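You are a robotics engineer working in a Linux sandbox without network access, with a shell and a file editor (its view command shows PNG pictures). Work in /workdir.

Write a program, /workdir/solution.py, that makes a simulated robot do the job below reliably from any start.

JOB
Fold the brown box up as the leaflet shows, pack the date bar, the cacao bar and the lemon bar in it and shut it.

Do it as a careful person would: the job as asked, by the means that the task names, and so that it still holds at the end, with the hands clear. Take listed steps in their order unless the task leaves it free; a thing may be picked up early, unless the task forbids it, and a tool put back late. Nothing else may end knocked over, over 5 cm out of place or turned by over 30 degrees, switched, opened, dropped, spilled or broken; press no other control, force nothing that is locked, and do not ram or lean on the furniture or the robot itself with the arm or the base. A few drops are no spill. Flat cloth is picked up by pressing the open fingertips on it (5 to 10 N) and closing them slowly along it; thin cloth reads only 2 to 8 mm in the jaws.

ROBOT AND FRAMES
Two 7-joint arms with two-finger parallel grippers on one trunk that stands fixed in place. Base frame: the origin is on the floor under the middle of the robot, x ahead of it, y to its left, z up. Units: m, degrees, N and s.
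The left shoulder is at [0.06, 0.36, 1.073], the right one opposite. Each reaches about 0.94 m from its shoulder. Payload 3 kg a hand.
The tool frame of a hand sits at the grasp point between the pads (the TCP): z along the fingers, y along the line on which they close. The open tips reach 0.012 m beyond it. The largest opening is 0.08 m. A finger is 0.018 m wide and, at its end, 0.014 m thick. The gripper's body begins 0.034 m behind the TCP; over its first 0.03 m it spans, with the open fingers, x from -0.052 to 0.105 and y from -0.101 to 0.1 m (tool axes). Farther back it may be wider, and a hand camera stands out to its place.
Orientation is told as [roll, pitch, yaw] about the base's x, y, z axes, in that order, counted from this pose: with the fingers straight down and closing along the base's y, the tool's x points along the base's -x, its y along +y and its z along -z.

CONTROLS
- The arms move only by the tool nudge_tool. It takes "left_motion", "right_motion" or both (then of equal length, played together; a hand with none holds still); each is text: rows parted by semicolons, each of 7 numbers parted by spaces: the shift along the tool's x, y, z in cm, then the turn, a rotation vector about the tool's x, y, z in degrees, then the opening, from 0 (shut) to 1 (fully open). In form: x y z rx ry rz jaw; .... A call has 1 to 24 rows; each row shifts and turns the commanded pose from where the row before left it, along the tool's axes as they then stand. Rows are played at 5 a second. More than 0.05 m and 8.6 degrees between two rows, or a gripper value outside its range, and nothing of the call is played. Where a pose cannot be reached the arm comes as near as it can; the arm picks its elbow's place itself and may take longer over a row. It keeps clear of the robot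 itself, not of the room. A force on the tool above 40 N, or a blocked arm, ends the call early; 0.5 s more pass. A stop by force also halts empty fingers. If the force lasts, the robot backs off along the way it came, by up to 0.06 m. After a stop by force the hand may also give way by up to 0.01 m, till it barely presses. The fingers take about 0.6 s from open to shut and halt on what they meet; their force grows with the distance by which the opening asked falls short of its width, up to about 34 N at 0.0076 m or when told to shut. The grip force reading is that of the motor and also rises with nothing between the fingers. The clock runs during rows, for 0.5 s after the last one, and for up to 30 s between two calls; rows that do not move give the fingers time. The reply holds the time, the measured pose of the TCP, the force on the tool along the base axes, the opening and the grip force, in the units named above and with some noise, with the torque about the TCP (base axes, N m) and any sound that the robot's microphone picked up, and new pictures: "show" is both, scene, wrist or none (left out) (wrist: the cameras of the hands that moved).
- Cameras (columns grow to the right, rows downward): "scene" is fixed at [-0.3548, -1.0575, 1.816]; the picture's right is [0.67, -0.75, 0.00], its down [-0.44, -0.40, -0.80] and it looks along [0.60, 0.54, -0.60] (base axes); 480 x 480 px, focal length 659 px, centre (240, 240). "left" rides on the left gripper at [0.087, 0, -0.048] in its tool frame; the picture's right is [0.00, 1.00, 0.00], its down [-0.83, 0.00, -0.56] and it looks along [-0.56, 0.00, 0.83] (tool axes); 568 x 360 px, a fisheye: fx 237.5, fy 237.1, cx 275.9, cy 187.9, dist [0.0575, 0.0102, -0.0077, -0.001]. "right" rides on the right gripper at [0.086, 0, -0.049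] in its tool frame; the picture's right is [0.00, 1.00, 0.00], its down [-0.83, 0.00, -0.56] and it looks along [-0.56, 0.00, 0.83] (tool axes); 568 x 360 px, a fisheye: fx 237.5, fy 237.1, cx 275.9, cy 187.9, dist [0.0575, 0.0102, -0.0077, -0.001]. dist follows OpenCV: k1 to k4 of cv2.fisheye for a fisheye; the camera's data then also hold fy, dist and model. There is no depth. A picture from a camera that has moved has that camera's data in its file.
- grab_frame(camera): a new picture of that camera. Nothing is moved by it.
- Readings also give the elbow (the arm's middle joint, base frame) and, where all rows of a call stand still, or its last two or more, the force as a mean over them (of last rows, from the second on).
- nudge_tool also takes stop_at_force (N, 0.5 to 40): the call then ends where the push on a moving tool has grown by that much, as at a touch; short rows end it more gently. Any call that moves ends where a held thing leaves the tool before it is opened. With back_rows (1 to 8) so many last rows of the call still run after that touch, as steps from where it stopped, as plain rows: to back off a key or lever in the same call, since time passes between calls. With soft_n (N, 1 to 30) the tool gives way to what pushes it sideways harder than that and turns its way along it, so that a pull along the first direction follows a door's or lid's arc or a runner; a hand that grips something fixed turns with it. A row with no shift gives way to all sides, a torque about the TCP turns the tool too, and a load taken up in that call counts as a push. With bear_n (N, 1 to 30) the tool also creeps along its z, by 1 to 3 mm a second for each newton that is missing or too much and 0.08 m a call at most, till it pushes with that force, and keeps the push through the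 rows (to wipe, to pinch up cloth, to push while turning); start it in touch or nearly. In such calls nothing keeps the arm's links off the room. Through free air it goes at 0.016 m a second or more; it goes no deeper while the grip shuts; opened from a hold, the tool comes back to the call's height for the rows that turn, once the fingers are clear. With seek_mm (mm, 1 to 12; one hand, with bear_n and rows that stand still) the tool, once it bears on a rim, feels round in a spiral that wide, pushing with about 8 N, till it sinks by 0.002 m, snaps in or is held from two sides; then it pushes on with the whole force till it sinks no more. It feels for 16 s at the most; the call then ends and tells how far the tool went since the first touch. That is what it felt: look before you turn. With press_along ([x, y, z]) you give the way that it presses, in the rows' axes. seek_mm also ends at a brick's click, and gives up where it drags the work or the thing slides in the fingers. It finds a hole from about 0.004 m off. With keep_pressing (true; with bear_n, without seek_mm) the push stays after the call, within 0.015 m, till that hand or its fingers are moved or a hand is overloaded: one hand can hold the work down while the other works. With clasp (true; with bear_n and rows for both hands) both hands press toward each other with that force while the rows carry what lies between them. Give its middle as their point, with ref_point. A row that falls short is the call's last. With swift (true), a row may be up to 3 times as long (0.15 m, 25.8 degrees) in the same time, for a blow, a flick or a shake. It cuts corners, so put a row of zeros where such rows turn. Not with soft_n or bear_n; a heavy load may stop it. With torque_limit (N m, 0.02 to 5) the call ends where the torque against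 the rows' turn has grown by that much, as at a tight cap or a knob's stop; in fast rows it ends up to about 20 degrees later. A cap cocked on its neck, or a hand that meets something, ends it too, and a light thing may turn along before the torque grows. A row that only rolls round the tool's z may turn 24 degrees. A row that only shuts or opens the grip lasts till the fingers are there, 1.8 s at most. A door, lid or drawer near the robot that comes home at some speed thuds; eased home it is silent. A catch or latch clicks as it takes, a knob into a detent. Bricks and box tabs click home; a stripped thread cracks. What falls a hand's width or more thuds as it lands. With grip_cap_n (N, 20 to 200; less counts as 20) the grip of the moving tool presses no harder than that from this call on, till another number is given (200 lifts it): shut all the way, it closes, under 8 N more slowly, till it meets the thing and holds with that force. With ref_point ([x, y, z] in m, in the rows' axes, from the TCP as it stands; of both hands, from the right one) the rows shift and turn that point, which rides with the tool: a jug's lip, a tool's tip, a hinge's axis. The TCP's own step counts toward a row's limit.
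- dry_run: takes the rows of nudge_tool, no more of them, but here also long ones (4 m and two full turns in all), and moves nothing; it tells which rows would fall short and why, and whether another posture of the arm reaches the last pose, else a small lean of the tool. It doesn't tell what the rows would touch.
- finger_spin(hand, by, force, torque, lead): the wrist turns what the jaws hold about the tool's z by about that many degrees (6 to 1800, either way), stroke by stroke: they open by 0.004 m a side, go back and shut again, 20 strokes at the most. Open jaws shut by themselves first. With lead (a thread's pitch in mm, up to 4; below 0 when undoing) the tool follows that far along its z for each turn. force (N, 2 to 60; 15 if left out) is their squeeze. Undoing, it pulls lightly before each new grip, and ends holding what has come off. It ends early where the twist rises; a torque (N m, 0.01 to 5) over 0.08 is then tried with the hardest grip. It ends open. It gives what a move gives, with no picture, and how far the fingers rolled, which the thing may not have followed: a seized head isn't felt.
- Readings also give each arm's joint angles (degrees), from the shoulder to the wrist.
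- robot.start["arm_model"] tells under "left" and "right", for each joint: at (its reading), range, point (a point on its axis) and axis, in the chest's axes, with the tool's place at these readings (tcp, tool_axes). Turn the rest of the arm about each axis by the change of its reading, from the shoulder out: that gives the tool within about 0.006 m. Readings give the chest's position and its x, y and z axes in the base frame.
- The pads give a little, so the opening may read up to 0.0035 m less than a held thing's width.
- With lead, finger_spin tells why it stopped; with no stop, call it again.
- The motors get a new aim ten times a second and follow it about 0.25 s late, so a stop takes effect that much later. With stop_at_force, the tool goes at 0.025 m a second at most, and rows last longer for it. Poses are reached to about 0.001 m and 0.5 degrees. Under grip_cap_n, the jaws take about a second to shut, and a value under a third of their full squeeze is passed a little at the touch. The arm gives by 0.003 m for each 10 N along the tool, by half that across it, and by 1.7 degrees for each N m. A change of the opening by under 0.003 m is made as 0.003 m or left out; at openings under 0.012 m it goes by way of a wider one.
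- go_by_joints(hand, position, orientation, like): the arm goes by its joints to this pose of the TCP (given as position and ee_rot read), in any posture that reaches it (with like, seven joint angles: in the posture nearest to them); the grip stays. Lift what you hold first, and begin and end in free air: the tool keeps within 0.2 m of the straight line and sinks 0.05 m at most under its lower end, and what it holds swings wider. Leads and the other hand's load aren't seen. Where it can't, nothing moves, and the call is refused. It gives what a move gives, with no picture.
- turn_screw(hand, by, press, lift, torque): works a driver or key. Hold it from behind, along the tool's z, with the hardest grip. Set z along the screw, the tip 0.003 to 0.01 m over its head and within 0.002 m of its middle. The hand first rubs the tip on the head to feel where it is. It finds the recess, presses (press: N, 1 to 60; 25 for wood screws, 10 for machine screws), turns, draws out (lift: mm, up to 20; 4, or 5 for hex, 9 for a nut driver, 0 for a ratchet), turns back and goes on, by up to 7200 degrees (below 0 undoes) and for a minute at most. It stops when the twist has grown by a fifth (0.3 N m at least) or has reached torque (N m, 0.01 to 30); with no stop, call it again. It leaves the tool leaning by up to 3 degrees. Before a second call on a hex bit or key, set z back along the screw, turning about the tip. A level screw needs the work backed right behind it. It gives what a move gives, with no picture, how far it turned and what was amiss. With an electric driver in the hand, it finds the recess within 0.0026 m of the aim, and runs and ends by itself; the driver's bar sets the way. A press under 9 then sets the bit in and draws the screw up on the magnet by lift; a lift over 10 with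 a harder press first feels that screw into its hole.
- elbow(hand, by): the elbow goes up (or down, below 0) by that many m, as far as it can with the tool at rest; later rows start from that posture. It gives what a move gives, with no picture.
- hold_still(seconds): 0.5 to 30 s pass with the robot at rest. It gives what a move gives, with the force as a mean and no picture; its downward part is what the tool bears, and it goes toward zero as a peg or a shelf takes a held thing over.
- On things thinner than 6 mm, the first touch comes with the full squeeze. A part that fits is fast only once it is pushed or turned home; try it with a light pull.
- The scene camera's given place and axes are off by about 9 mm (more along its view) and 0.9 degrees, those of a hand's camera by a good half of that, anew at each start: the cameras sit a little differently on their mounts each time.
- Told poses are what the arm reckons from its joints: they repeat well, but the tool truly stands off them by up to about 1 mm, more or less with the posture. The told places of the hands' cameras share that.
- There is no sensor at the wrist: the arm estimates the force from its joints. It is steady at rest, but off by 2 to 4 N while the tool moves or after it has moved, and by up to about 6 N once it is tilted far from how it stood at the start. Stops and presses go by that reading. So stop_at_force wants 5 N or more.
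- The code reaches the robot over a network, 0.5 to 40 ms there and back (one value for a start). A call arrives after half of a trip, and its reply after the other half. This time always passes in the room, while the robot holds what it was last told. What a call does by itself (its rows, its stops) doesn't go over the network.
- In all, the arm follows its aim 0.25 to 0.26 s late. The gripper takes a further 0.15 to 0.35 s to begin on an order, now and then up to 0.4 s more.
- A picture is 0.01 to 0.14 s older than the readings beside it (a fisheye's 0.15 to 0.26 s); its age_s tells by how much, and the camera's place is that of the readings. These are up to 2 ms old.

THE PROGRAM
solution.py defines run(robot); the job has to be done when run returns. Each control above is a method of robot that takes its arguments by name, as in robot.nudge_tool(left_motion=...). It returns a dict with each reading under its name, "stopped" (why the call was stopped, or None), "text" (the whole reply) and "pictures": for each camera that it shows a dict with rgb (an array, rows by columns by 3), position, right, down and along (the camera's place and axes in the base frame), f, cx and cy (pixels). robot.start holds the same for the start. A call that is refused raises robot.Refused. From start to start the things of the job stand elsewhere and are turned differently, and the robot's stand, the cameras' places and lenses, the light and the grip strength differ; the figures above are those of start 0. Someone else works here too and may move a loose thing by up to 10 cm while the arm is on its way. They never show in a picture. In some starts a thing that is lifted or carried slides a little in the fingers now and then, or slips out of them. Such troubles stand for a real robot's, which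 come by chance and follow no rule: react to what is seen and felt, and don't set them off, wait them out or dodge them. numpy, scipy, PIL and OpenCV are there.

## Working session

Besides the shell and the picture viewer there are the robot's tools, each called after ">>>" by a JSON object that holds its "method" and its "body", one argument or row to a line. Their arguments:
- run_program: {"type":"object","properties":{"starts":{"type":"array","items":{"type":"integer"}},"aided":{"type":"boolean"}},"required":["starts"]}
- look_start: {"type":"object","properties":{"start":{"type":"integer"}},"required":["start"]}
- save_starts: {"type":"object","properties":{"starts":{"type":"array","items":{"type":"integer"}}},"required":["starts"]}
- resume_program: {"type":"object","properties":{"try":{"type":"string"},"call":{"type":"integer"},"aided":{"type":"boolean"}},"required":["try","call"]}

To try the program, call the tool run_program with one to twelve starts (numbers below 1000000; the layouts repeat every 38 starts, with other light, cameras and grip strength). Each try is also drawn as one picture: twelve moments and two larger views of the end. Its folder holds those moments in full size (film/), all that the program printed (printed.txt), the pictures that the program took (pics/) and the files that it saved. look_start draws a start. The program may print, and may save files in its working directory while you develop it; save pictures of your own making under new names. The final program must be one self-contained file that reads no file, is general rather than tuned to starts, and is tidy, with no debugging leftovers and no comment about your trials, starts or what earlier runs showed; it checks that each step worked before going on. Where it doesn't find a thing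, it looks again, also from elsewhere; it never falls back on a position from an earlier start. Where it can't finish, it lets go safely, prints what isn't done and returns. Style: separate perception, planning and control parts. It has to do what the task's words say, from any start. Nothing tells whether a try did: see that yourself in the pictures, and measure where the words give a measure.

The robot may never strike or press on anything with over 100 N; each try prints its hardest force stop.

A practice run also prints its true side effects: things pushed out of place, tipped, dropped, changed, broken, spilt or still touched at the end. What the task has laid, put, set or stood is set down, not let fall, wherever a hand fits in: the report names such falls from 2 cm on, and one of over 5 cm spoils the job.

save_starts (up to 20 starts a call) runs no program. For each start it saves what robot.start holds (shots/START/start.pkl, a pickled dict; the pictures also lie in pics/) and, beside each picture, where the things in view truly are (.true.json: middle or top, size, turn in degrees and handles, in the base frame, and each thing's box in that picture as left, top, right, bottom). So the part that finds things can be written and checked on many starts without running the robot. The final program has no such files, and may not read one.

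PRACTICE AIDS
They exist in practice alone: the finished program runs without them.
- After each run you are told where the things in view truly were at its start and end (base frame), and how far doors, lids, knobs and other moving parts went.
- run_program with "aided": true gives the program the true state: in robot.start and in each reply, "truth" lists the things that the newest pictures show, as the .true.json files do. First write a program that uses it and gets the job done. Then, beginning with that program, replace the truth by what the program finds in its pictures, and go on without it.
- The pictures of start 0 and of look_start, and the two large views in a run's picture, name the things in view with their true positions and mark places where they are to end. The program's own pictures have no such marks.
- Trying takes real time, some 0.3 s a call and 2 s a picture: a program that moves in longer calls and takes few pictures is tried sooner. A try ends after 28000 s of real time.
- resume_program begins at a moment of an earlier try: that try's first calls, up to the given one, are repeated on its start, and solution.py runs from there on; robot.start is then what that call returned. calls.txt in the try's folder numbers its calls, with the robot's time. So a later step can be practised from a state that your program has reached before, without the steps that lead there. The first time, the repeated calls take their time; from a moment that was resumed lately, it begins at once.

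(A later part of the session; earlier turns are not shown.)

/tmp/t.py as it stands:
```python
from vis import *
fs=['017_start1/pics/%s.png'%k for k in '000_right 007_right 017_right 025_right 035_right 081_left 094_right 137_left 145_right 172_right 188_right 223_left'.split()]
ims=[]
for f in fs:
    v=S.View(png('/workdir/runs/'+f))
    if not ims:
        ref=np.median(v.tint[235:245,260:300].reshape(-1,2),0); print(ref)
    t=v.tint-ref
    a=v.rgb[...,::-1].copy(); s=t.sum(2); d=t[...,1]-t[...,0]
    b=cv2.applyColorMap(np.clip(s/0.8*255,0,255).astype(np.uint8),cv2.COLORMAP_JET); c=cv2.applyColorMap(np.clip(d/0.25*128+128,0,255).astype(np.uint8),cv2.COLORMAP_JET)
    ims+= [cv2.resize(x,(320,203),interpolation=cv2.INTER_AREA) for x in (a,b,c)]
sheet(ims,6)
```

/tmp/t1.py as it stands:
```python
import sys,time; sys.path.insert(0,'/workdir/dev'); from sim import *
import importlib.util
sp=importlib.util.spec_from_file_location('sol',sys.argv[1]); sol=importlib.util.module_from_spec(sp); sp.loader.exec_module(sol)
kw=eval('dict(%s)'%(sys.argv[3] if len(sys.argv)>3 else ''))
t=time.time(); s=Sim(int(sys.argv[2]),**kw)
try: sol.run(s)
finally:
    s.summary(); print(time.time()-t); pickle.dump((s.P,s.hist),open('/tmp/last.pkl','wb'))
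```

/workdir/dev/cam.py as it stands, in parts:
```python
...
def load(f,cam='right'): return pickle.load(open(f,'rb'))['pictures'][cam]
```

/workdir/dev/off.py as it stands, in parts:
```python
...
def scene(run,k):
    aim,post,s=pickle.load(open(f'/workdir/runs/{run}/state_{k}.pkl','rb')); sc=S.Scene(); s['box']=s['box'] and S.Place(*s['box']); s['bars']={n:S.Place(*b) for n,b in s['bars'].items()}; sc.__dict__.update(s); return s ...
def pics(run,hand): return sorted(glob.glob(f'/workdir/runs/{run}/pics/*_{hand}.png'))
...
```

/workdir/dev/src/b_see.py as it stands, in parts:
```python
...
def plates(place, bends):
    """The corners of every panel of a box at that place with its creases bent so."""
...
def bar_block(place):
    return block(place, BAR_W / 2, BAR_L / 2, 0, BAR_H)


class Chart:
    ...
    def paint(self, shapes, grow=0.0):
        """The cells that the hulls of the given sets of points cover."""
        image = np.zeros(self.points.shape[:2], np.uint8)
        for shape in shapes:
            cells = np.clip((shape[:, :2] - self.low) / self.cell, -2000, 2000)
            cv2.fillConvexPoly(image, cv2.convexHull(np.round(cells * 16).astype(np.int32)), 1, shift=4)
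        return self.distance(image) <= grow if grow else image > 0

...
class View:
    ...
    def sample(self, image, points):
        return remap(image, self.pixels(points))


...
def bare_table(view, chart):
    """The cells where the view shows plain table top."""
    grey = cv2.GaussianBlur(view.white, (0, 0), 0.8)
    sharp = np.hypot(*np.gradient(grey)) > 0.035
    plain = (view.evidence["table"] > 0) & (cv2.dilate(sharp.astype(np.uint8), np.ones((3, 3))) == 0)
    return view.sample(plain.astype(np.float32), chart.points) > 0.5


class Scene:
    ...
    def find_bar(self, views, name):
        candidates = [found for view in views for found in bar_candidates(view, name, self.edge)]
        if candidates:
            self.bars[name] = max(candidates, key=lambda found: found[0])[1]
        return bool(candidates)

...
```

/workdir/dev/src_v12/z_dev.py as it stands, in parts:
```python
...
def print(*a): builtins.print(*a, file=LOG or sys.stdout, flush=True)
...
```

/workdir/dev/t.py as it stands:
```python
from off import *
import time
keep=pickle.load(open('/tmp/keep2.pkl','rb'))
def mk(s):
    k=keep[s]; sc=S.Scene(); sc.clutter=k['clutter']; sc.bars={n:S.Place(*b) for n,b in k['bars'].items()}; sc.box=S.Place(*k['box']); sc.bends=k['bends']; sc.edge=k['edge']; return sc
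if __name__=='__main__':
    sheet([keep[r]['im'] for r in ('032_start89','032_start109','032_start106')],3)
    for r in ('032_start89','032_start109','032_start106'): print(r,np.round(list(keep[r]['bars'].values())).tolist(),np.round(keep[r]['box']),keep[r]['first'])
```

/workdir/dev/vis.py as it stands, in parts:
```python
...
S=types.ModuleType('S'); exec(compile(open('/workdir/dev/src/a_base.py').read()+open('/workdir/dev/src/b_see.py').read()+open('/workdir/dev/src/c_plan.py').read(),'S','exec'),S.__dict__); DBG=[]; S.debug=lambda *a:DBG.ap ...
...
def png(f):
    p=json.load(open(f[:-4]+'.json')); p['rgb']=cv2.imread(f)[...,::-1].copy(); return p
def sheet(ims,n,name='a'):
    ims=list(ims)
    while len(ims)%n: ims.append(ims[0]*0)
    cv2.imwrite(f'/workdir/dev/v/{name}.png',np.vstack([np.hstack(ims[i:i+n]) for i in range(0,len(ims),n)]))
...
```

```bash
cd /workdir; cat dev/src/e_job.py
```

```text
# ------------------------------------------------------------------- the job
ATTEMPTS = 5


class Job:
    """The steps of the leaflet, each of them checked by a look and repeated where it hasn't worked."""

    def __init__(self, robot):
        self.robot = robot
        self.arms = Arms(robot)
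        self.scene = Scene()

    def steps(self):
        return [
            ("finding the box and the bars", self.survey),
            ("folding up the first side", self.first_side),
            ("folding up the second side", self.second_side),
            ("turning in the ears", self.ears),
            ("raising the front wall", self.front_wall),
            ("rolling the front wall over the ears", self.roll),
            ("folding the lid's flap and wings", self.flap_and_wings),
            ("raising the back wall", self.back_wall),
            ("packing the bars", self.pack),
            ("shutting the lid", self.shut),
        ]

    # Getting about

    def travel(self, hand, goal, height=90.0):
        """Go up, across and down to the goal, clear of the box."""
        arms, scene = self.arms, self.scene
        if scene.box is not None:
            height = max(height, np.vstack(plates(scene.box, scene.bends))[:, 2].max() + 35)
        start = arms.aim[hand]
        up = [raised(start, height - start[2])] if start[2] < height - 5 else []
        arms.play({hand: up + [raised(goal, max(0, height - goal[2]))]})
        arms.settle(hand)
        arms.play({hand: [goal] * 2}, 25)

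    def aside(self, hand):
        way = self.arms.aim[hand]
        return np.r_[500, lane(self.scene) + (380 if hand == "left" else -340), ALOFT, way[3], 0, 0, way[6]]

    def step_aside(self, hand):
        if np.linalg.norm((self.aside(hand) - self.arms.aim[hand])[:3]) > 10:
            self.safely(self.travel, hand, self.aside(hand), ALOFT)

    def safely(self, action, *arguments):
        """Carry out an action; if it is broken off, get both hands free."""
        try:
            action(*arguments)
        except Halt:
            debug_halt() #dbg
            self.let_go()

    def let_go(self, hands=HANDS):
        """Raise the hands clear of everything, and bring an arm that has lost its way into a plain posture."""
        arms = self.arms
        for hand in hands:
            strayed = hand in arms.strayed
            arms.retreat(hand)
            if strayed or hand in arms.strayed or arms.twisted(hand):
                arms.unwind(hand, np.r_[self.aside(hand)[:2], 260, 0, 0, 0, 0])
            arms.settle(hand)

    # Looking

    def view(self, hand, pose):
        self.safely(self.travel, hand, pose, ALOFT)
        return self.scene.view(hand, self.robot.grab_frame(camera=hand)["pictures"][hand])

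    def look(self, outcomes=({},), along=70.0):
        """Look down on the box with the right hand; gives the view."""
        scene = self.scene
        self.let_go([hand for hand in HANDS if self.arms.twisted(hand)])
        self.step_aside("left")
        guess, elsewhere = scene.box, [Place(600, y, 180) for y in (-30, -230, 120)]
        for _ in range(6):
            view = self.view("right", overlook("right", guess.world((0, along)), wrap(guess.yaw, 225, 180)))
            if scene.find_box(view, outcomes):
                debug_look(self) #dbg
                if np.linalg.norm(scene.box.xy - guess.xy) < 40 and abs(wrap(scene.box.yaw - guess.yaw)) < 15:
                    return view
                guess = scene.box
            elif elsewhere:
                guess = elsewhere.pop(0)
        raise Trouble("the box cannot be found")

    def survey(self):
        scene = self.scene
        view = scene.view("right", self.robot.start["pictures"]["right"])
        elsewhere = [(450, -150), (450, -330), (450, 30), (490, -240)]
        while not (scene.find_blank(view) and self.calibrate()):
            if not elsewhere:
                raise Trouble("the flat box cannot be made out")
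            self.step_aside("left")
            view = self.view("right", overlook("right", elsewhere.pop(0), 180, 0, 340))
        self.find_bars()

    def calibrate(self):
        """Look at the flat box from several sides with both hands; tells whether the views agree."""
        centre = self.scene.box.world((0, 60))
        self.step_aside("left")
        right = [self.view("right", overlook("right", centre + (0, y), facing))
                 for y, facing in ((90, 125), (0, 180), (-90, 260))]
        self.step_aside("right")
        near = (590, max(centre[1] + 170, -40))
        left = [self.view("left", overlook("left", near, facing, 8, 320)) for facing in (205, 150)]
        return self.scene.calibrate({"left": left, "right": right})

    def find_bars(self):
        """Find the loose bars, and chart what else stands on the table."""
        self.step_aside("right")
        names, views = self.scene.loose, []
        for shift in ((0, 0), (0, 130), (-30, -80)):
            views += [self.view("left", pose) for pose in vantages(shift)]
            names = [name for name in names if not self.scene.find_bar(views[-3:], name)]
            if not names:
                self.scene.chart_clutter(views)
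                debug_bars(self) #dbg
                return
        raise Trouble("the %s bar cannot be found" % names[0])

    # Moving the box

    def bring(self, name, slack=8.0):
        """Move the box to a station, unless it lies within `slack` of it."""
        scene = self.scene
        goal = station(scene, name)
        debug("GOAL", name, goal) #dbg
        standing = [side for side, wall in SIDES.items() if scene.bends.get(wall + " side", 0) > 50]
        for limit in slack + np.arange(0, 10, 2) + 4 * (not standing):
            box = scene.box
            goal = Place(*goal.xy, wrap(goal.yaw, box.yaw))
            if np.linalg.norm(goal.xy - box.xy) < limit and abs(goal.yaw - box.yaw) < min(limit - 3, 12):
                return
            self.step_aside("left")
            self.safely(*((self.carry, goal, standing[0]) if standing else (self.drag, goal)))
            self.look()
        raise Trouble("the box cannot be moved")

    def drag(self, goal):
        """Draw the flat box along under two fingertips, first away from the bars."""
        arms, box = self.arms, self.scene.box
        # The fingers slip on the card, so they go a little farther than it has to.
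        slip = (goal.xy - box.xy) / 5
        press = waypoint("right", ROOM, (*box.xy - slip / 2, CARD - 6), 180, jaw=80)
        self.travel("right", raised(press, 18))
        arms.play({"right": [press]}, 4); report(self, "pressed")
        end = Place(*goal.xy + slip, goal.yaw)
        path = slide_path(press, box, [Place(box.xy[0], min(box.xy[1], end.xy[1]), box.yaw), end])
        self.scene.box = goal
        arms.play({"right": path}, 8); report(self, "dragged")
        arms.play({"right": [raised(path[-1], 15)]})

    def carry(self, goal, side):
        """Take the box by a side wall and slide it, turning it where it has most room."""
        arms, box = self.arms, self.scene.box
        spin = goal.yaw - box.yaw
        grip = astride("right", box, side, (0, 10, 20 if self.scene.loose else 36), 0, 56, spin=spin)
        self.travel("right", raised(grip, 45))
        self.grip_wall("right", [grip] * 2 + [with_jaw(grip, 0)] * 4)
        path = slide_path(with_jaw(grip, 0), box, [Place(*np.minimum(box.xy, goal.xy), box.yaw + spin / 2), goal])
        self.scene.box = goal
        arms.play({"right": path}, carrying=True); report(self, "carried")
        free = with_jaw(path[-1], 50)
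        arms.play({"right": [free] * 4 + [raised(free, 45)]}, 25)

    def grip_wall(self, hand, path):
        self.arms.play({hand: path}, 20); report(self, "gripped")
        if not self.arms.holds(hand, 1.2, 8):
            raise Halt("the wall is not in the jaws")

    def hold_wall(self, hand, side, end):
        """Hold the box by a side wall near one end."""
        box = self.scene.box
        grip = side_grip(hand, box, side, end)
        self.travel(hand, side_grip(hand, box, side, end, up=65))
        self.grip_wall(hand, [grip] * 2 + [with_jaw(grip, 0)] * 4)

    def release_wall(self, hand, side, end, lean=18.0, jaw=50.0):
        above = side_grip(hand, self.scene.box, side, end, lean, jaw, 70)
        self.arms.play({hand: [with_jaw(self.arms.aim[hand], jaw)] * 3 + [above]}, 25)

    # Folding

    def achieve(self, name, outcomes, action, *arguments):
        """Repeat an action at a station till the first of the outcomes is seen."""
        for _ in range(ATTEMPTS):
            self.bring(name)
            self.safely(action, *arguments)
            self.look(outcomes)
            if self.scene.shows(outcomes[0]):
                return
        raise Trouble("the card does not stay folded")

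    def fold(self, worker, path, hold):
        """One hand holds the box down while the other takes a panel round."""
        arms, holder = self.arms, other(worker)
        enter, lift, over, leave = path
        goals = {worker: raised(enter[0], 10), holder: raised(hold, PRESS + 12)}
        for hand in ("right", "left"):
            self.travel(hand, goals[hand])
        arms.play({worker: enter, holder: ease_down(hold)}, 7); report(self, "entered")
        arms.play({worker: lift}, 10); report(self, "lifted")
        arms.play({worker: over}, 12); report(self, "over", worker)
        arms.play({worker: leave}, 25)
        arms.play({holder: [raised(hold, PRESS + 12)]})

    def first_side(self):
        side = near_side(self.scene.box)[0]

        def action():
            box, outward = self.scene.box, 90 - 90 * side
            path = fold_path("left", box, (side * SIDE_X, near_side(box)[1]), outward, SIDE_L, 139, 28)
            self.fold("left", path, hold_down("right", box, (-40 * side, 55 * side), outward + 115, 15))

        self.achieve("side", outcomes_of(SIDES[side] + " side", 68, 30, 0), action)

    def second_side(self):
        side = -1 if "right side" in self.scene.bends else 1

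        def action():
            box, worker = self.scene.box, SIDES[side]
            path = fold_path(worker, box, (side * SIDE_X, -46), 90 - 90 * side, SIDE_L, 139, 26)
            self.fold(worker, path, hold_down(other(worker), box, (-40 * side, 35), 90 + 90 * side, 6))

        self.achieve("front", outcomes_of(SIDES[side] + " side", 68, 30, 0), action)

    def ears(self):
        def action(side, end):
            arms, worker, holder = self.arms, SIDES[side], SIDES[-side]
            enter, sweep, pinch, leave = ear_path(worker, self.scene.box, side, end)
            if worker == "right":
                self.travel(worker, enter[0])
            self.hold_wall(holder, -side, -end)
            if worker == "left":
                self.travel(worker, enter[0])
            arms.play({worker: enter[1:]}, 20)
            arms.play({worker: sweep}, 10); report(self, "swept", "left")
            arms.play({worker: pinch}); report(self, "pinched", "left")
            arms.play({worker: leave}, 15)
            self.release_wall(holder, -side, -end)

        for side, end in ((1, -1), (-1, 1), (1, 1), (-1, -1)):
            self.achieve("front", outcomes_of(ear_name(side, end), 92, 40, 0), action, side, end)

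    def front_wall(self):
        def action():
            arms, length = self.arms, WALL_L + TOP_L + INNER_L
            enter, lift, over, leave = fold_path("left", self.scene.box, (-10, -WALL_Y), -90, length, 86, 30, -20)
            self.hold_wall("right", 1, 1)
            self.travel("left", raised(enter[0], 10))
            arms.play({"left": enter, "right": [raised(arms.aim["right"], -2)]}, 7); report(self, "entered", "left")
            arms.play({"left": lift}, 10); report(self, "lifted", "left")
            arms.play({"left": over}, 12); report(self, "over", "left")
            arms.play({"left": leave}, 25)
            self.release_wall("right", 1, 1)

        self.achieve("front", outcomes_of("front wall", 38, 0), action)

    def roll(self):
        def shape(front, top, inner, sides):
            return {"front wall": front, "wall top": top, "inner wall": inner, "right side": sides, "left side": sides}

        outcomes = [shape(89, 87, 92, 89.5), shape(52, 49, 2, 68), shape(40, 25, 0, 68), shape(38, 0, 0, 68)]
        self.achieve("roll", outcomes, self.roll_over)

    def roll_over(self):
        """The left hand brings the wall over the ears while the right one sets the sides upright in turn."""
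        arms, box = self.arms, self.scene.box
        enter, lift, over, down, pinch = roll_path(box, self.scene.fitted["wall top"] > 35)
        self.hold_wall("right", 1, 1)
        arms.play({"right": [side_grip("right", box, 1, 1, 0, 0, 17)]}, 3, 4); report(self, "upright", "left")
        self.travel("left", enter)
        arms.play({"left": lift}, 12); report(self, "lifted", "left")
        arms.play({"left": over[:-1]}, 10); report(self, "over", "left")
        behind = (0, 45, 10)
        for side, lean in ((-1, 22), (1, 6)):
            self.release_wall("right", -side, 1, 0, 30); report(self, "freed", "left")
            above, grip = (side_grip("right", box, side, 1, lean, 56, up) for up in (65, 20))
            arms.play({"right": [shifted(arms.aim["right"], box, behind), shifted(above, box, behind), above]})
            self.grip_wall("right", [grip] + [with_jaw(grip, 0)] * 4)
            arms.play({"right": [side_grip("right", box, side, 1, 0, 0, 18)]}, 3, 4); report(self, "upright", "left")
            if side < 0:
                arms.play({"left": over[-1:]}, 5); report(self, "over", "left")
        self.release_wall("right", 1, 1, 0, 30); report(self, "freed", "left")
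        arms.play({"right": [shifted(arms.aim["right"], box, behind), self.aside("right")]}, 30)
        arms.play({"left": down}, 5); report(self, "down", "left")
        self.lock_tabs(pinch)

    def lock_tabs(self, pinch):
        """Pinch the double wall and press it down till both tabs have clicked."""
        arms = self.arms
        free, seat = with_jaw(pinch, 30), waypoint("left", self.scene.box, (0, -WALL_Y + 4, 48), 0)
        arms.clicks = 0
        for attempt in range(3):
            if attempt:
                arms.play({"left": [raised(free, 55)] * 4 + [free]}, 10)
            arms.play({"left": [with_jaw(pinch, 22)] * 3 + [pinch] * 6}, grip_cap_n=20); report(self, "pinched", "left")
            arms.play({"left": [raised(pinch, -16 - attempt)] * 3}, 3); report(self, "sunk", "left")
            arms.play({"left": [pinch] + [free] * 3 + [raised(free, 55)]}, 20, grip_cap_n=200); report(self, "open", "left")
            arms.play({"left": [raised(seat, 14)] * 4 + [raised(seat, 3)]}, 20)
            arms.play({"left": [raised(seat, -15)] * 3}, 3); report(self, "seat", "left")
            arms.play({"left": [raised(seat, 14)]}, 10)
            if arms.clicks >= 2:
                return

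    def flap_and_wings(self):
        def flap():
            box = self.scene.box
            path = fold_path("left", box, (30, FLAP_Y), 90, FLAP_L, 125, 26, -14)
            self.fold("left", path, hold_down("right", box, (-30, 153), 270, 12, -18))

        def wing(side):
            box, worker = self.scene.box, SIDES[-side]
            path = fold_path(worker, box, (side * WING_X, 214), 90 - 90 * side, WING_L, 180, 25)
            self.fold(worker, path, hold_down(other(worker), box, (-28 * side, 160), 90 + 90 * side, 20))

        self.achieve("lid", outcomes_of("flap", 61, 0), flap)
        for side, name in SIDES.items():
            self.achieve("lid", outcomes_of(name + " wing", 89, 45, 0), wing, side)

    def back_wall(self):
        def action():
            box = self.scene.box
            enter, lift, leave = back_path(box, 45, -1.5)
            self.fold("right", (enter, lift[:6], lift[6:], leave), hold_down("left", box, (20, -35), 270, 0))

        self.achieve("pack", outcomes_of("back wall", 30, 0), action)

    # Packing

    def pack(self):
        """The first two bars go to the sides, which leaves room for the fingers around the third."""
        scene = self.scene
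        self.find_bars()
        for side in (1, -1, 0):
            for _ in range(6):
                x = berth(scene, scene.loose[0])
                if x is not None and (x * side > 46 if side else abs(x) < 16):
                    del scene.loose[0]
                    break
                self.step_aside("right")
                self.safely(self.shove if x is not None and x * side > 22 else self.fetch, side)
                if not scene.find_bar([self.look()], scene.loose[0]):
                    self.find_bars()
                debug_bars(self) #dbg
            else:
                raise Trouble("the %s bar does not go in" % scene.loose[0])

    def fetch(self, side):
        """Take a bar and set it down in the box, toward one side or in the middle."""
        arms = self.arms
        grasp, *carry = self.approach()
        jaw = arms.least_order("left", BAR_SHUT)
        arms.play({"left": [raised(grasp, 24)]}, 25)
        arms.lower("left", grasp, 3)
        arms.play({"left": [grasp] + [with_jaw(grasp, jaw)] * 5}); report(self, "picked")
        if not arms.holds("left", BAR_SHUT - 1, BAR_W + 4):
            raise Halt("the bar is not in the jaws")
        box = self.scene.box
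        carry = [with_jaw(way, jaw) for way in carry]
        over = in_box(box, 28 * side, jaw, BAR_LIFTS[1] - CARD - 0.5)
        porch = np.r_[carry[-1][:3], over[3:]]
        try:
            arms.play({"left": carry + [porch, np.r_[porch[:2], over[2:]], over]}, 20, carrying=True); report(self, "over")
            arms.lower("left", in_box(box, 28 * side, jaw), 8)
        except Halt:
            self.put_back(porch, grasp[2])
            raise
        free = with_jaw(arms.aim["left"], 40)
        arms.play({"left": [free] * 5 + [raised(free, 25), raised(free, 55)]}, 15); report(self, "placed")
        if side:
            self.shove(side)

    def put_back(self, porch, height):
        """Set a bar that is still held down in front of the box."""
        arms = self.arms
        if arms.holds("left", BAR_SHUT - 1, BAR_W + 4):
            up = np.r_[arms.aim["left"][:2], height + BAR_LIFTS[1], arms.aim["left"][3:]]
            arms.play({"left": [up, np.r_[porch[:2], up[2:]]]}, 20)
            arms.lower("left", np.r_[porch[:2], height, up[3:]], 0)

    def approach(self):
        """Come to hover over a bar that a close look has confirmed; gives the path that takes it to the box."""
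        scene, arms = self.scene, self.arms
        confirmed = None
        for _ in range(10):
            name, pick, pull = next_move(scene)
            scene.loose.sort(key=lambda key: key != name)
            if pull:
                self.pull_clear(name, *pull)
                confirmed = None
                continue
            hover = raised(pick[0], 105)
            if confirmed == name and np.abs(hover - arms.aim["left"]).max() < 10:
                arms.play({"left": [hover]})
                return pick
            confirmed = name if scene.find_bar([self.view("left", hover)], name) else None
            debug_bars(self) #dbg
            if not confirmed:
                self.find_bars()
        raise Trouble("the %s bar cannot be grasped" % scene.loose[0])

    def pull_clear(self, name, start, shift):
        """Draw a bar by its top out of a place where the hand doesn't fit around it."""
        arms, bars = self.arms, self.scene.bars
        end, bars[name] = shifted(start, ROOM, shift), Place(*bars[name].xy + shift[:2], bars[name].yaw)
        debug("PULL", name, start.round(), bars[name]) #dbg
        self.travel("left", raised(start, 40), ALOFT)
        arms.lower("left", raised(start, 5), 0)
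        arms.play({"left": [start] * 2}, 3); report(self, "pressed")
        arms.play({"left": [end]}, 8); report(self, "pulled")
        arms.play({"left": [raised(end, 15)]})

    def shove(self, side):
        """Push the bar on that side of the box toward the wall with shut fingers."""
        arms, box = self.arms, self.scene.box
        above = in_box(box, -10 * side, 0, 55)
        self.travel("left", above, 0)
        arms.play({"left": [above] * 2 + [in_box(box, -10 * side, 0, 22)]}, 20)
        arms.lower("left", in_box(box, -10 * side, 0), 3)
        arms.play({"left": [in_box(box, 22 * side, 0)] * 2}, 6); report(self, "shoved")
        arms.play({"left": [in_box(box, 14 * side, 0), in_box(box, 14 * side, 0, 55)]}, 15)

    # Shutting

    def shut(self):
        def shape(back, lid, flap):
            return {"back wall": back, "lid": lid, "flap": flap}

        outcomes = [shape(87, 94, 84), shape(85, 84, 75), shape(80, 70, 61)]
        outcomes += [shape(back, lid, 61) for lid in (50, 25, 0) for back in (32, 47)]
        for _ in range(ATTEMPTS):
            self.bring("pack", 50)
            self.safely(self.close_lid)
            self.look(outcomes, 150)
            if self.scene.shows(outcomes[0]):
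                return
        raise Trouble("the lid does not stay shut")

    def close_lid(self):
        """The right hand brings the lid down while the left one tucks its flap in."""
        arms, box = self.arms, self.scene.box
        enter, lift, lower = lid_path(box, self.scene.fitted["back wall"])
        hold = on_front(box)
        self.travel("right", enter[0])
        self.travel("left", raised(hold, PRESS + 12))
        arms.play({"left": ease_down(hold), "right": enter[1:]}, 10); report(self, "entered", "right")
        arms.play({"right": lift}, 12); report(self, "lifted", "right")
        ready = at_flap(box, 22, 20, 24)
        arms.play({"left": [raised(hold, 10), shifted(hold, box, (0, -40, 45)), shifted(ready, box, (0, -20, 5))]}, 15)
        arms.play({"right": lower}, 6); report(self, "lowered", "right")
        arms.play({"left": [ready] + [at_flap(box, 23, bend) for bend in (40, 55, 70)]}, 8); report(self, "met", "right")
        arms.play({"left": [at_flap(box, 22, bend) for bend in (80, 92, 106, 120)]}, 8); report(self, "tucked", "right")
        stages = ((19, 120, 20), (16, 120, 20), (13, 115, 19), (10, 100, 13))
        arms.play({"right": [over_lid(box, gape, 3.5) for gape, _, _ in stages],
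                   "left": [at_flap(box, *stage) for stage in stages]}); report(self, "in", "right")
        arms.play({"left": [shifted(arms.aim["left"], box, by) for by in ((0, -14, 3), (0, -60, 25))]}, 15); report(self, "away", "right")
        for gape, push in ((5, 3), (2, 4), (0, 5)):
            arms.play({"right": [over_lid(box, gape, push)]}, 3); report(self, "pressed", "right")
        free = shifted(over_lid(box, 0), box, (0, 4, 8))
        arms.play({"right": [over_lid(box, 0), free, raised(free, 60)]}, 8); report(self, "done", "right")


def run(robot):
    job = Job(robot)
    steps = job.steps()
    for done, (_, step) in enumerate(steps):
        try:
            step()
        except Exception as trouble:
            print("Stopped: %s. Not done: %s." % (trouble, "; ".join(what for what, _ in steps[done:])))
            job.let_go()
            return
    job.step_aside("right")
```

```bash
cd /workdir/dev; cat t1.py; echo ------; cat t2.py; echo -----; cat off.py; ls /workdir; ls /workdir/tries 2>/dev/null | tail -30
```

```text
from off import *
from multiprocessing import Pool
import sys
bends=scene('030_start8',8).bends
def work(run):
    try:
        ks=[k for k in (8,1) if os.path.exists(f'/workdir/runs/{run}/state_{k}.pkl')]
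        if not ks: return None
        sc=scene(run,ks[0]); sc.packed=[]
        P=pics(run,'left'); pos=np.array([json.load(open(p[:-4]+'.json'))['position'] for p in P])
        idx=[i for i in range(len(P)-2) if abs(pos[i][0]-.57)<.004 and abs(pos[i][1])<.004 and abs(pos[i+1][1]-.15)<.004]
        i=idx[1] if ks[0]==8 and len(idx)>1 else idx[0]
        if i==idx[0]: sc=scene(run,1)
        views=[sc.view('left',png(p)) for p in P[i:i+3]]
        for n in S.BAR_NAMES: sc.find_bar(views,n)
        sc.chart_clutter(views)
        if i==idx[0]: sc.bends=bends; sc.box=S.station(sc,'pack')
        return run,dict(clutter=sc.clutter,bars={n:(*b.xy,b.yaw) for n,b in sc.bars.items()},box=(*sc.box.xy,sc.box.yaw),bends=sc.bends,edge=sc.edge,im=cmap(sc,views),first=i==idx[0])
    except Exception as e: print(run,repr(e))
runs=sorted(os.path.basename(r) for a in sys.argv[1:] for r in glob.glob('/workdir/runs/%s_start*'%a))
keep=pickle.load(open('/tmp/keep2.pkl','rb')) if os.path.exists('/tmp/keep2.pkl') else {}
keep.update(r for r in Pool(4).map(work,runs) if r)
pickle.dump(keep,open('/tmp/keep2.pkl','wb')); print(len(keep))
------
from t import *
class Trouble(Exception): pass
def policy(sc):
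    out=[]
    while sc.loose:
        t=time.time()
        try: n,pick,q=S.next_move(sc)
        except S.Trouble: out.append('FAIL %s'%[sc.bars[n] for n in sc.loose]); break
        m=[m for m in S.MARGINS if q and S.Relief(sc,n,m).admits([q[0],S.shifted(q[0],S.ROOM,q[1])])][:1]
        out.append(n[0]+':'+('pick' if pick else 'pull%s %s %s %.0fs'%(m,q[0][3:].round().astype(int).tolist(),q[1][:2].astype(int).tolist(),time.time()-t))); sc.loose.remove(n); del sc.bars[n]
    return out
if __name__=='__main__':
  for r in sorted(keep,key=lambda r:int(r.split('start')[1])%38):
    if not r.startswith('030'): print(int(r.split('start')[1])%38,r[9:],' | '.join(policy(mk(r))),flush=True)
-----
from vis import *
import os
def scene(run,k):
    aim,post,s=pickle.load(open(f'/workdir/runs/{run}/state_{k}.pkl','rb')); sc=S.Scene(); s['box']=s['box'] and S.Place(*s['box']); s['bars']={n:S.Place(*b) for n,b in s['bars'].items()}; sc.__dict__.update(s); return sc
def pics(run,hand): return sorted(glob.glob(f'/workdir/runs/{run}/pics/*_{hand}.png'))
def cmap(sc,views):
    ch=sc.chart; top=[v.sample(v.rgb,ch.points)*(v.sample(v.valid,ch.points)[...,None]*.6+.4) for v in views]
    im=top[-1][...,::-1].astype(np.uint8).copy(); im[sc.clutter>0]=im[sc.clutter>0]*.4+np.array([0,0,150])
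    im[ch.paint([S.bar_block(b) for b in sc.bars.values()])]=(0,255,0)
    return cv2.resize(np.rot90(im)[:,::-1].copy(),None,fx=1.6,fy=1.6,interpolation=cv2.INTER_NEAREST)
dev
pics
runs
shots
solution.py
start0
```

```bash
cd /workdir/dev; cat vis.py | head -40; cat t.py; cat > /tmp/m.py <<'E'
import sys; sys.path.insert(0,'/workdir/dev')
from off import *
from multiprocessing import Pool
def views_of(run):
    ks=[k for k in (8,1) if os.path.exists(f'/workdir/runs/{run}/state_{k}.pkl')]
    if not ks: return None
    sc=scene(run,ks[0])
    P=pics(run,'left'); pos=np.array([json.load(open(p[:-4]+'.json'))['position'] for p in P])
    idx=[i for i in range(len(P)-2) if abs(pos[i][0]-.57)<.004 and abs(pos[i][1])<.004 and abs(pos[i+1][1]-.15)<.004]
    if not(ks[0]==8 and len(idx)>1): return None
    i=idx[1]
    views=[sc.view('left',png(p)) for p in P[i:i+3]]
    for n in S.BAR_NAMES: sc.find_bar(views,n)
    chart=sc.chart
    free = chart.points[..., 0] < sc.edge + 12
    for view in views:
        known = [S.bar_block(bar) for bar in sc.bars.values()] + S.plates(sc.box, sc.bends)
        free |= S.bare_table(view, chart) | chart.paint(map(view.cast, known), 10)
    v=views[-1]
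    top=v.sample(v.rgb,chart.points)*(v.sample(v.valid,chart.points)[...,None]*.6+.4)
    return run,dict(free=free,top=top.astype(np.uint8),bars={n:(*b.xy,b.yaw) for n,b in sc.bars.items()},box=(*sc.box.xy,sc.box.yaw),bends=sc.bends,edge=sc.edge)
runs=sorted(os.path.basename(r) for a in sys.argv[1:] for r in glob.glob('/workdir/runs/%s_start*'%a))
d=dict(r for r in Pool(4).map(views_of,runs) if r)
pickle.dump(d,open('/tmp/free.pkl','wb')); print(len(d), list(d))
E
export OMP_NUM_THREADS=1; time python3 /tmp/m.py 036 037 038 039 040 046
```

```text
import sys,types,json,pickle,glob,numpy as np,cv2
sys.path.insert(0,'/workdir/dev')
S=types.ModuleType('S'); exec(compile(open('/workdir/dev/src/a_base.py').read()+open('/workdir/dev/src/b_see.py').read()+open('/workdir/dev/src/c_plan.py').read(),'S','exec'),S.__dict__); DBG=[]; S.debug=lambda *a:DBG.append(a)
from layouts import layout
def pic(s,cam): return pickle.load(open(f'/workdir/shots/{s}/start.pkl','rb'))['pictures'][cam]
def png(f):
    p=json.load(open(f[:-4]+'.json')); p['rgb']=cv2.imread(f)[...,::-1].copy(); return p
def sheet(ims,n,name='a'):
    ims=list(ims)
    while len(ims)%n: ims.append(ims[0]*0)
    cv2.imwrite(f'/workdir/dev/v/{name}.png',np.vstack([np.hstack(ims[i:i+n]) for i in range(0,len(ims),n)]))
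def overlay(v,solids,scale=1,col=(0,255,0),im=None):
    if im is None: im=cv2.resize(v.rgb[...,::-1].astype(np.uint8),None,fx=scale,fy=scale,interpolation=cv2.INTER_CUBIC)
    for c in solids:
        f=v.cast(c); h=f[cv2.convexHull(f[:,:2].astype(np.float32),returnPoints=False)[:,0]]
        P=np.vstack([np.linspace(a,b,8) for a,b in zip(h,np.roll(h,-1,0))]); cv2.polylines(im,[np.round(((v.pixels(P)+.5)*scale-.5)*16).astype(np.int32)],True,col,1,cv2.LINE_AA,4)
    return im
from off import *
import time
keep=pickle.load(open('/tmp/keep2.pkl','rb'))
def mk(s):
    k=keep[s]; sc=S.Scene(); sc.clutter=k['clutter']; sc.bars={n:S.Place(*b) for n,b in k['bars'].items()}; sc.box=S.Place(*k['box']); sc.bends=k['bends']; sc.edge=k['edge']; return sc
if __name__=='__main__':
    sheet([keep[r]['im'] for r in ('032_start89','032_start109','032_start106')],3)
    for r in ('032_start89','032_start109','032_start106'): print(r,np.round(list(keep[r]['bars'].values())).tolist(),np.round(keep[r]['box']),keep[r]['first'])
32 ['039_start106', '039_start109', '039_start38', '039_start40', '039_start43', '039_start44', '039_start45', '039_start47', '039_start48', '039_start80', '040_start50', '040_start52', '040_start53', '040_start55', '040_start57', '040_start58', '040_start59', '040_start60', '040_start61', '040_start62', '040_start89', '040_start92', '046_start122', '046_start123', '046_start124', '046_start126', '046_start128', '046_start129', '046_start130', '046_start131', '046_start132', '046_start133']
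real	2m30.375s
user	4m19.493s
sys	0m0.641s
```

```bash
cd /workdir/dev; cat > /tmp/m2.py <<'E'
import sys; sys.path.insert(0,'/workdir/dev')
from off import *
d=pickle.load(open('/tmp/free.pkl','rb'))
ims=[]
for r in sys.argv[1:]:
    k=d[r]; im=k['top'][...,::-1].copy()
    a=cv2.morphologyEx((~k['free']).astype(np.uint8),cv2.MORPH_OPEN,np.ones((2,2)))
    b=cv2.morphologyEx((~k['free']).astype(np.uint8),cv2.MORPH_OPEN,np.ones((4,4)))
    im[~k['free']]=(255,200,0); im[a>0]=(0,255,255); im[b>0]=im[b>0]*0+np.array([0,0,200])
    ims.append(cv2.resize(np.rot90(im)[:,::-1].copy(),None,fx=1.6,fy=1.6,interpolation=cv2.INTER_NEAREST))
sheet(ims,4)
E
python3 /tmp/m2.py 046_start129 046_start122 046_start123 046_start124 046_start126 046_start128 046_start130 046_start131 046_start132 046_start133 040_start89 039_start109
```

```text
(no output)
```

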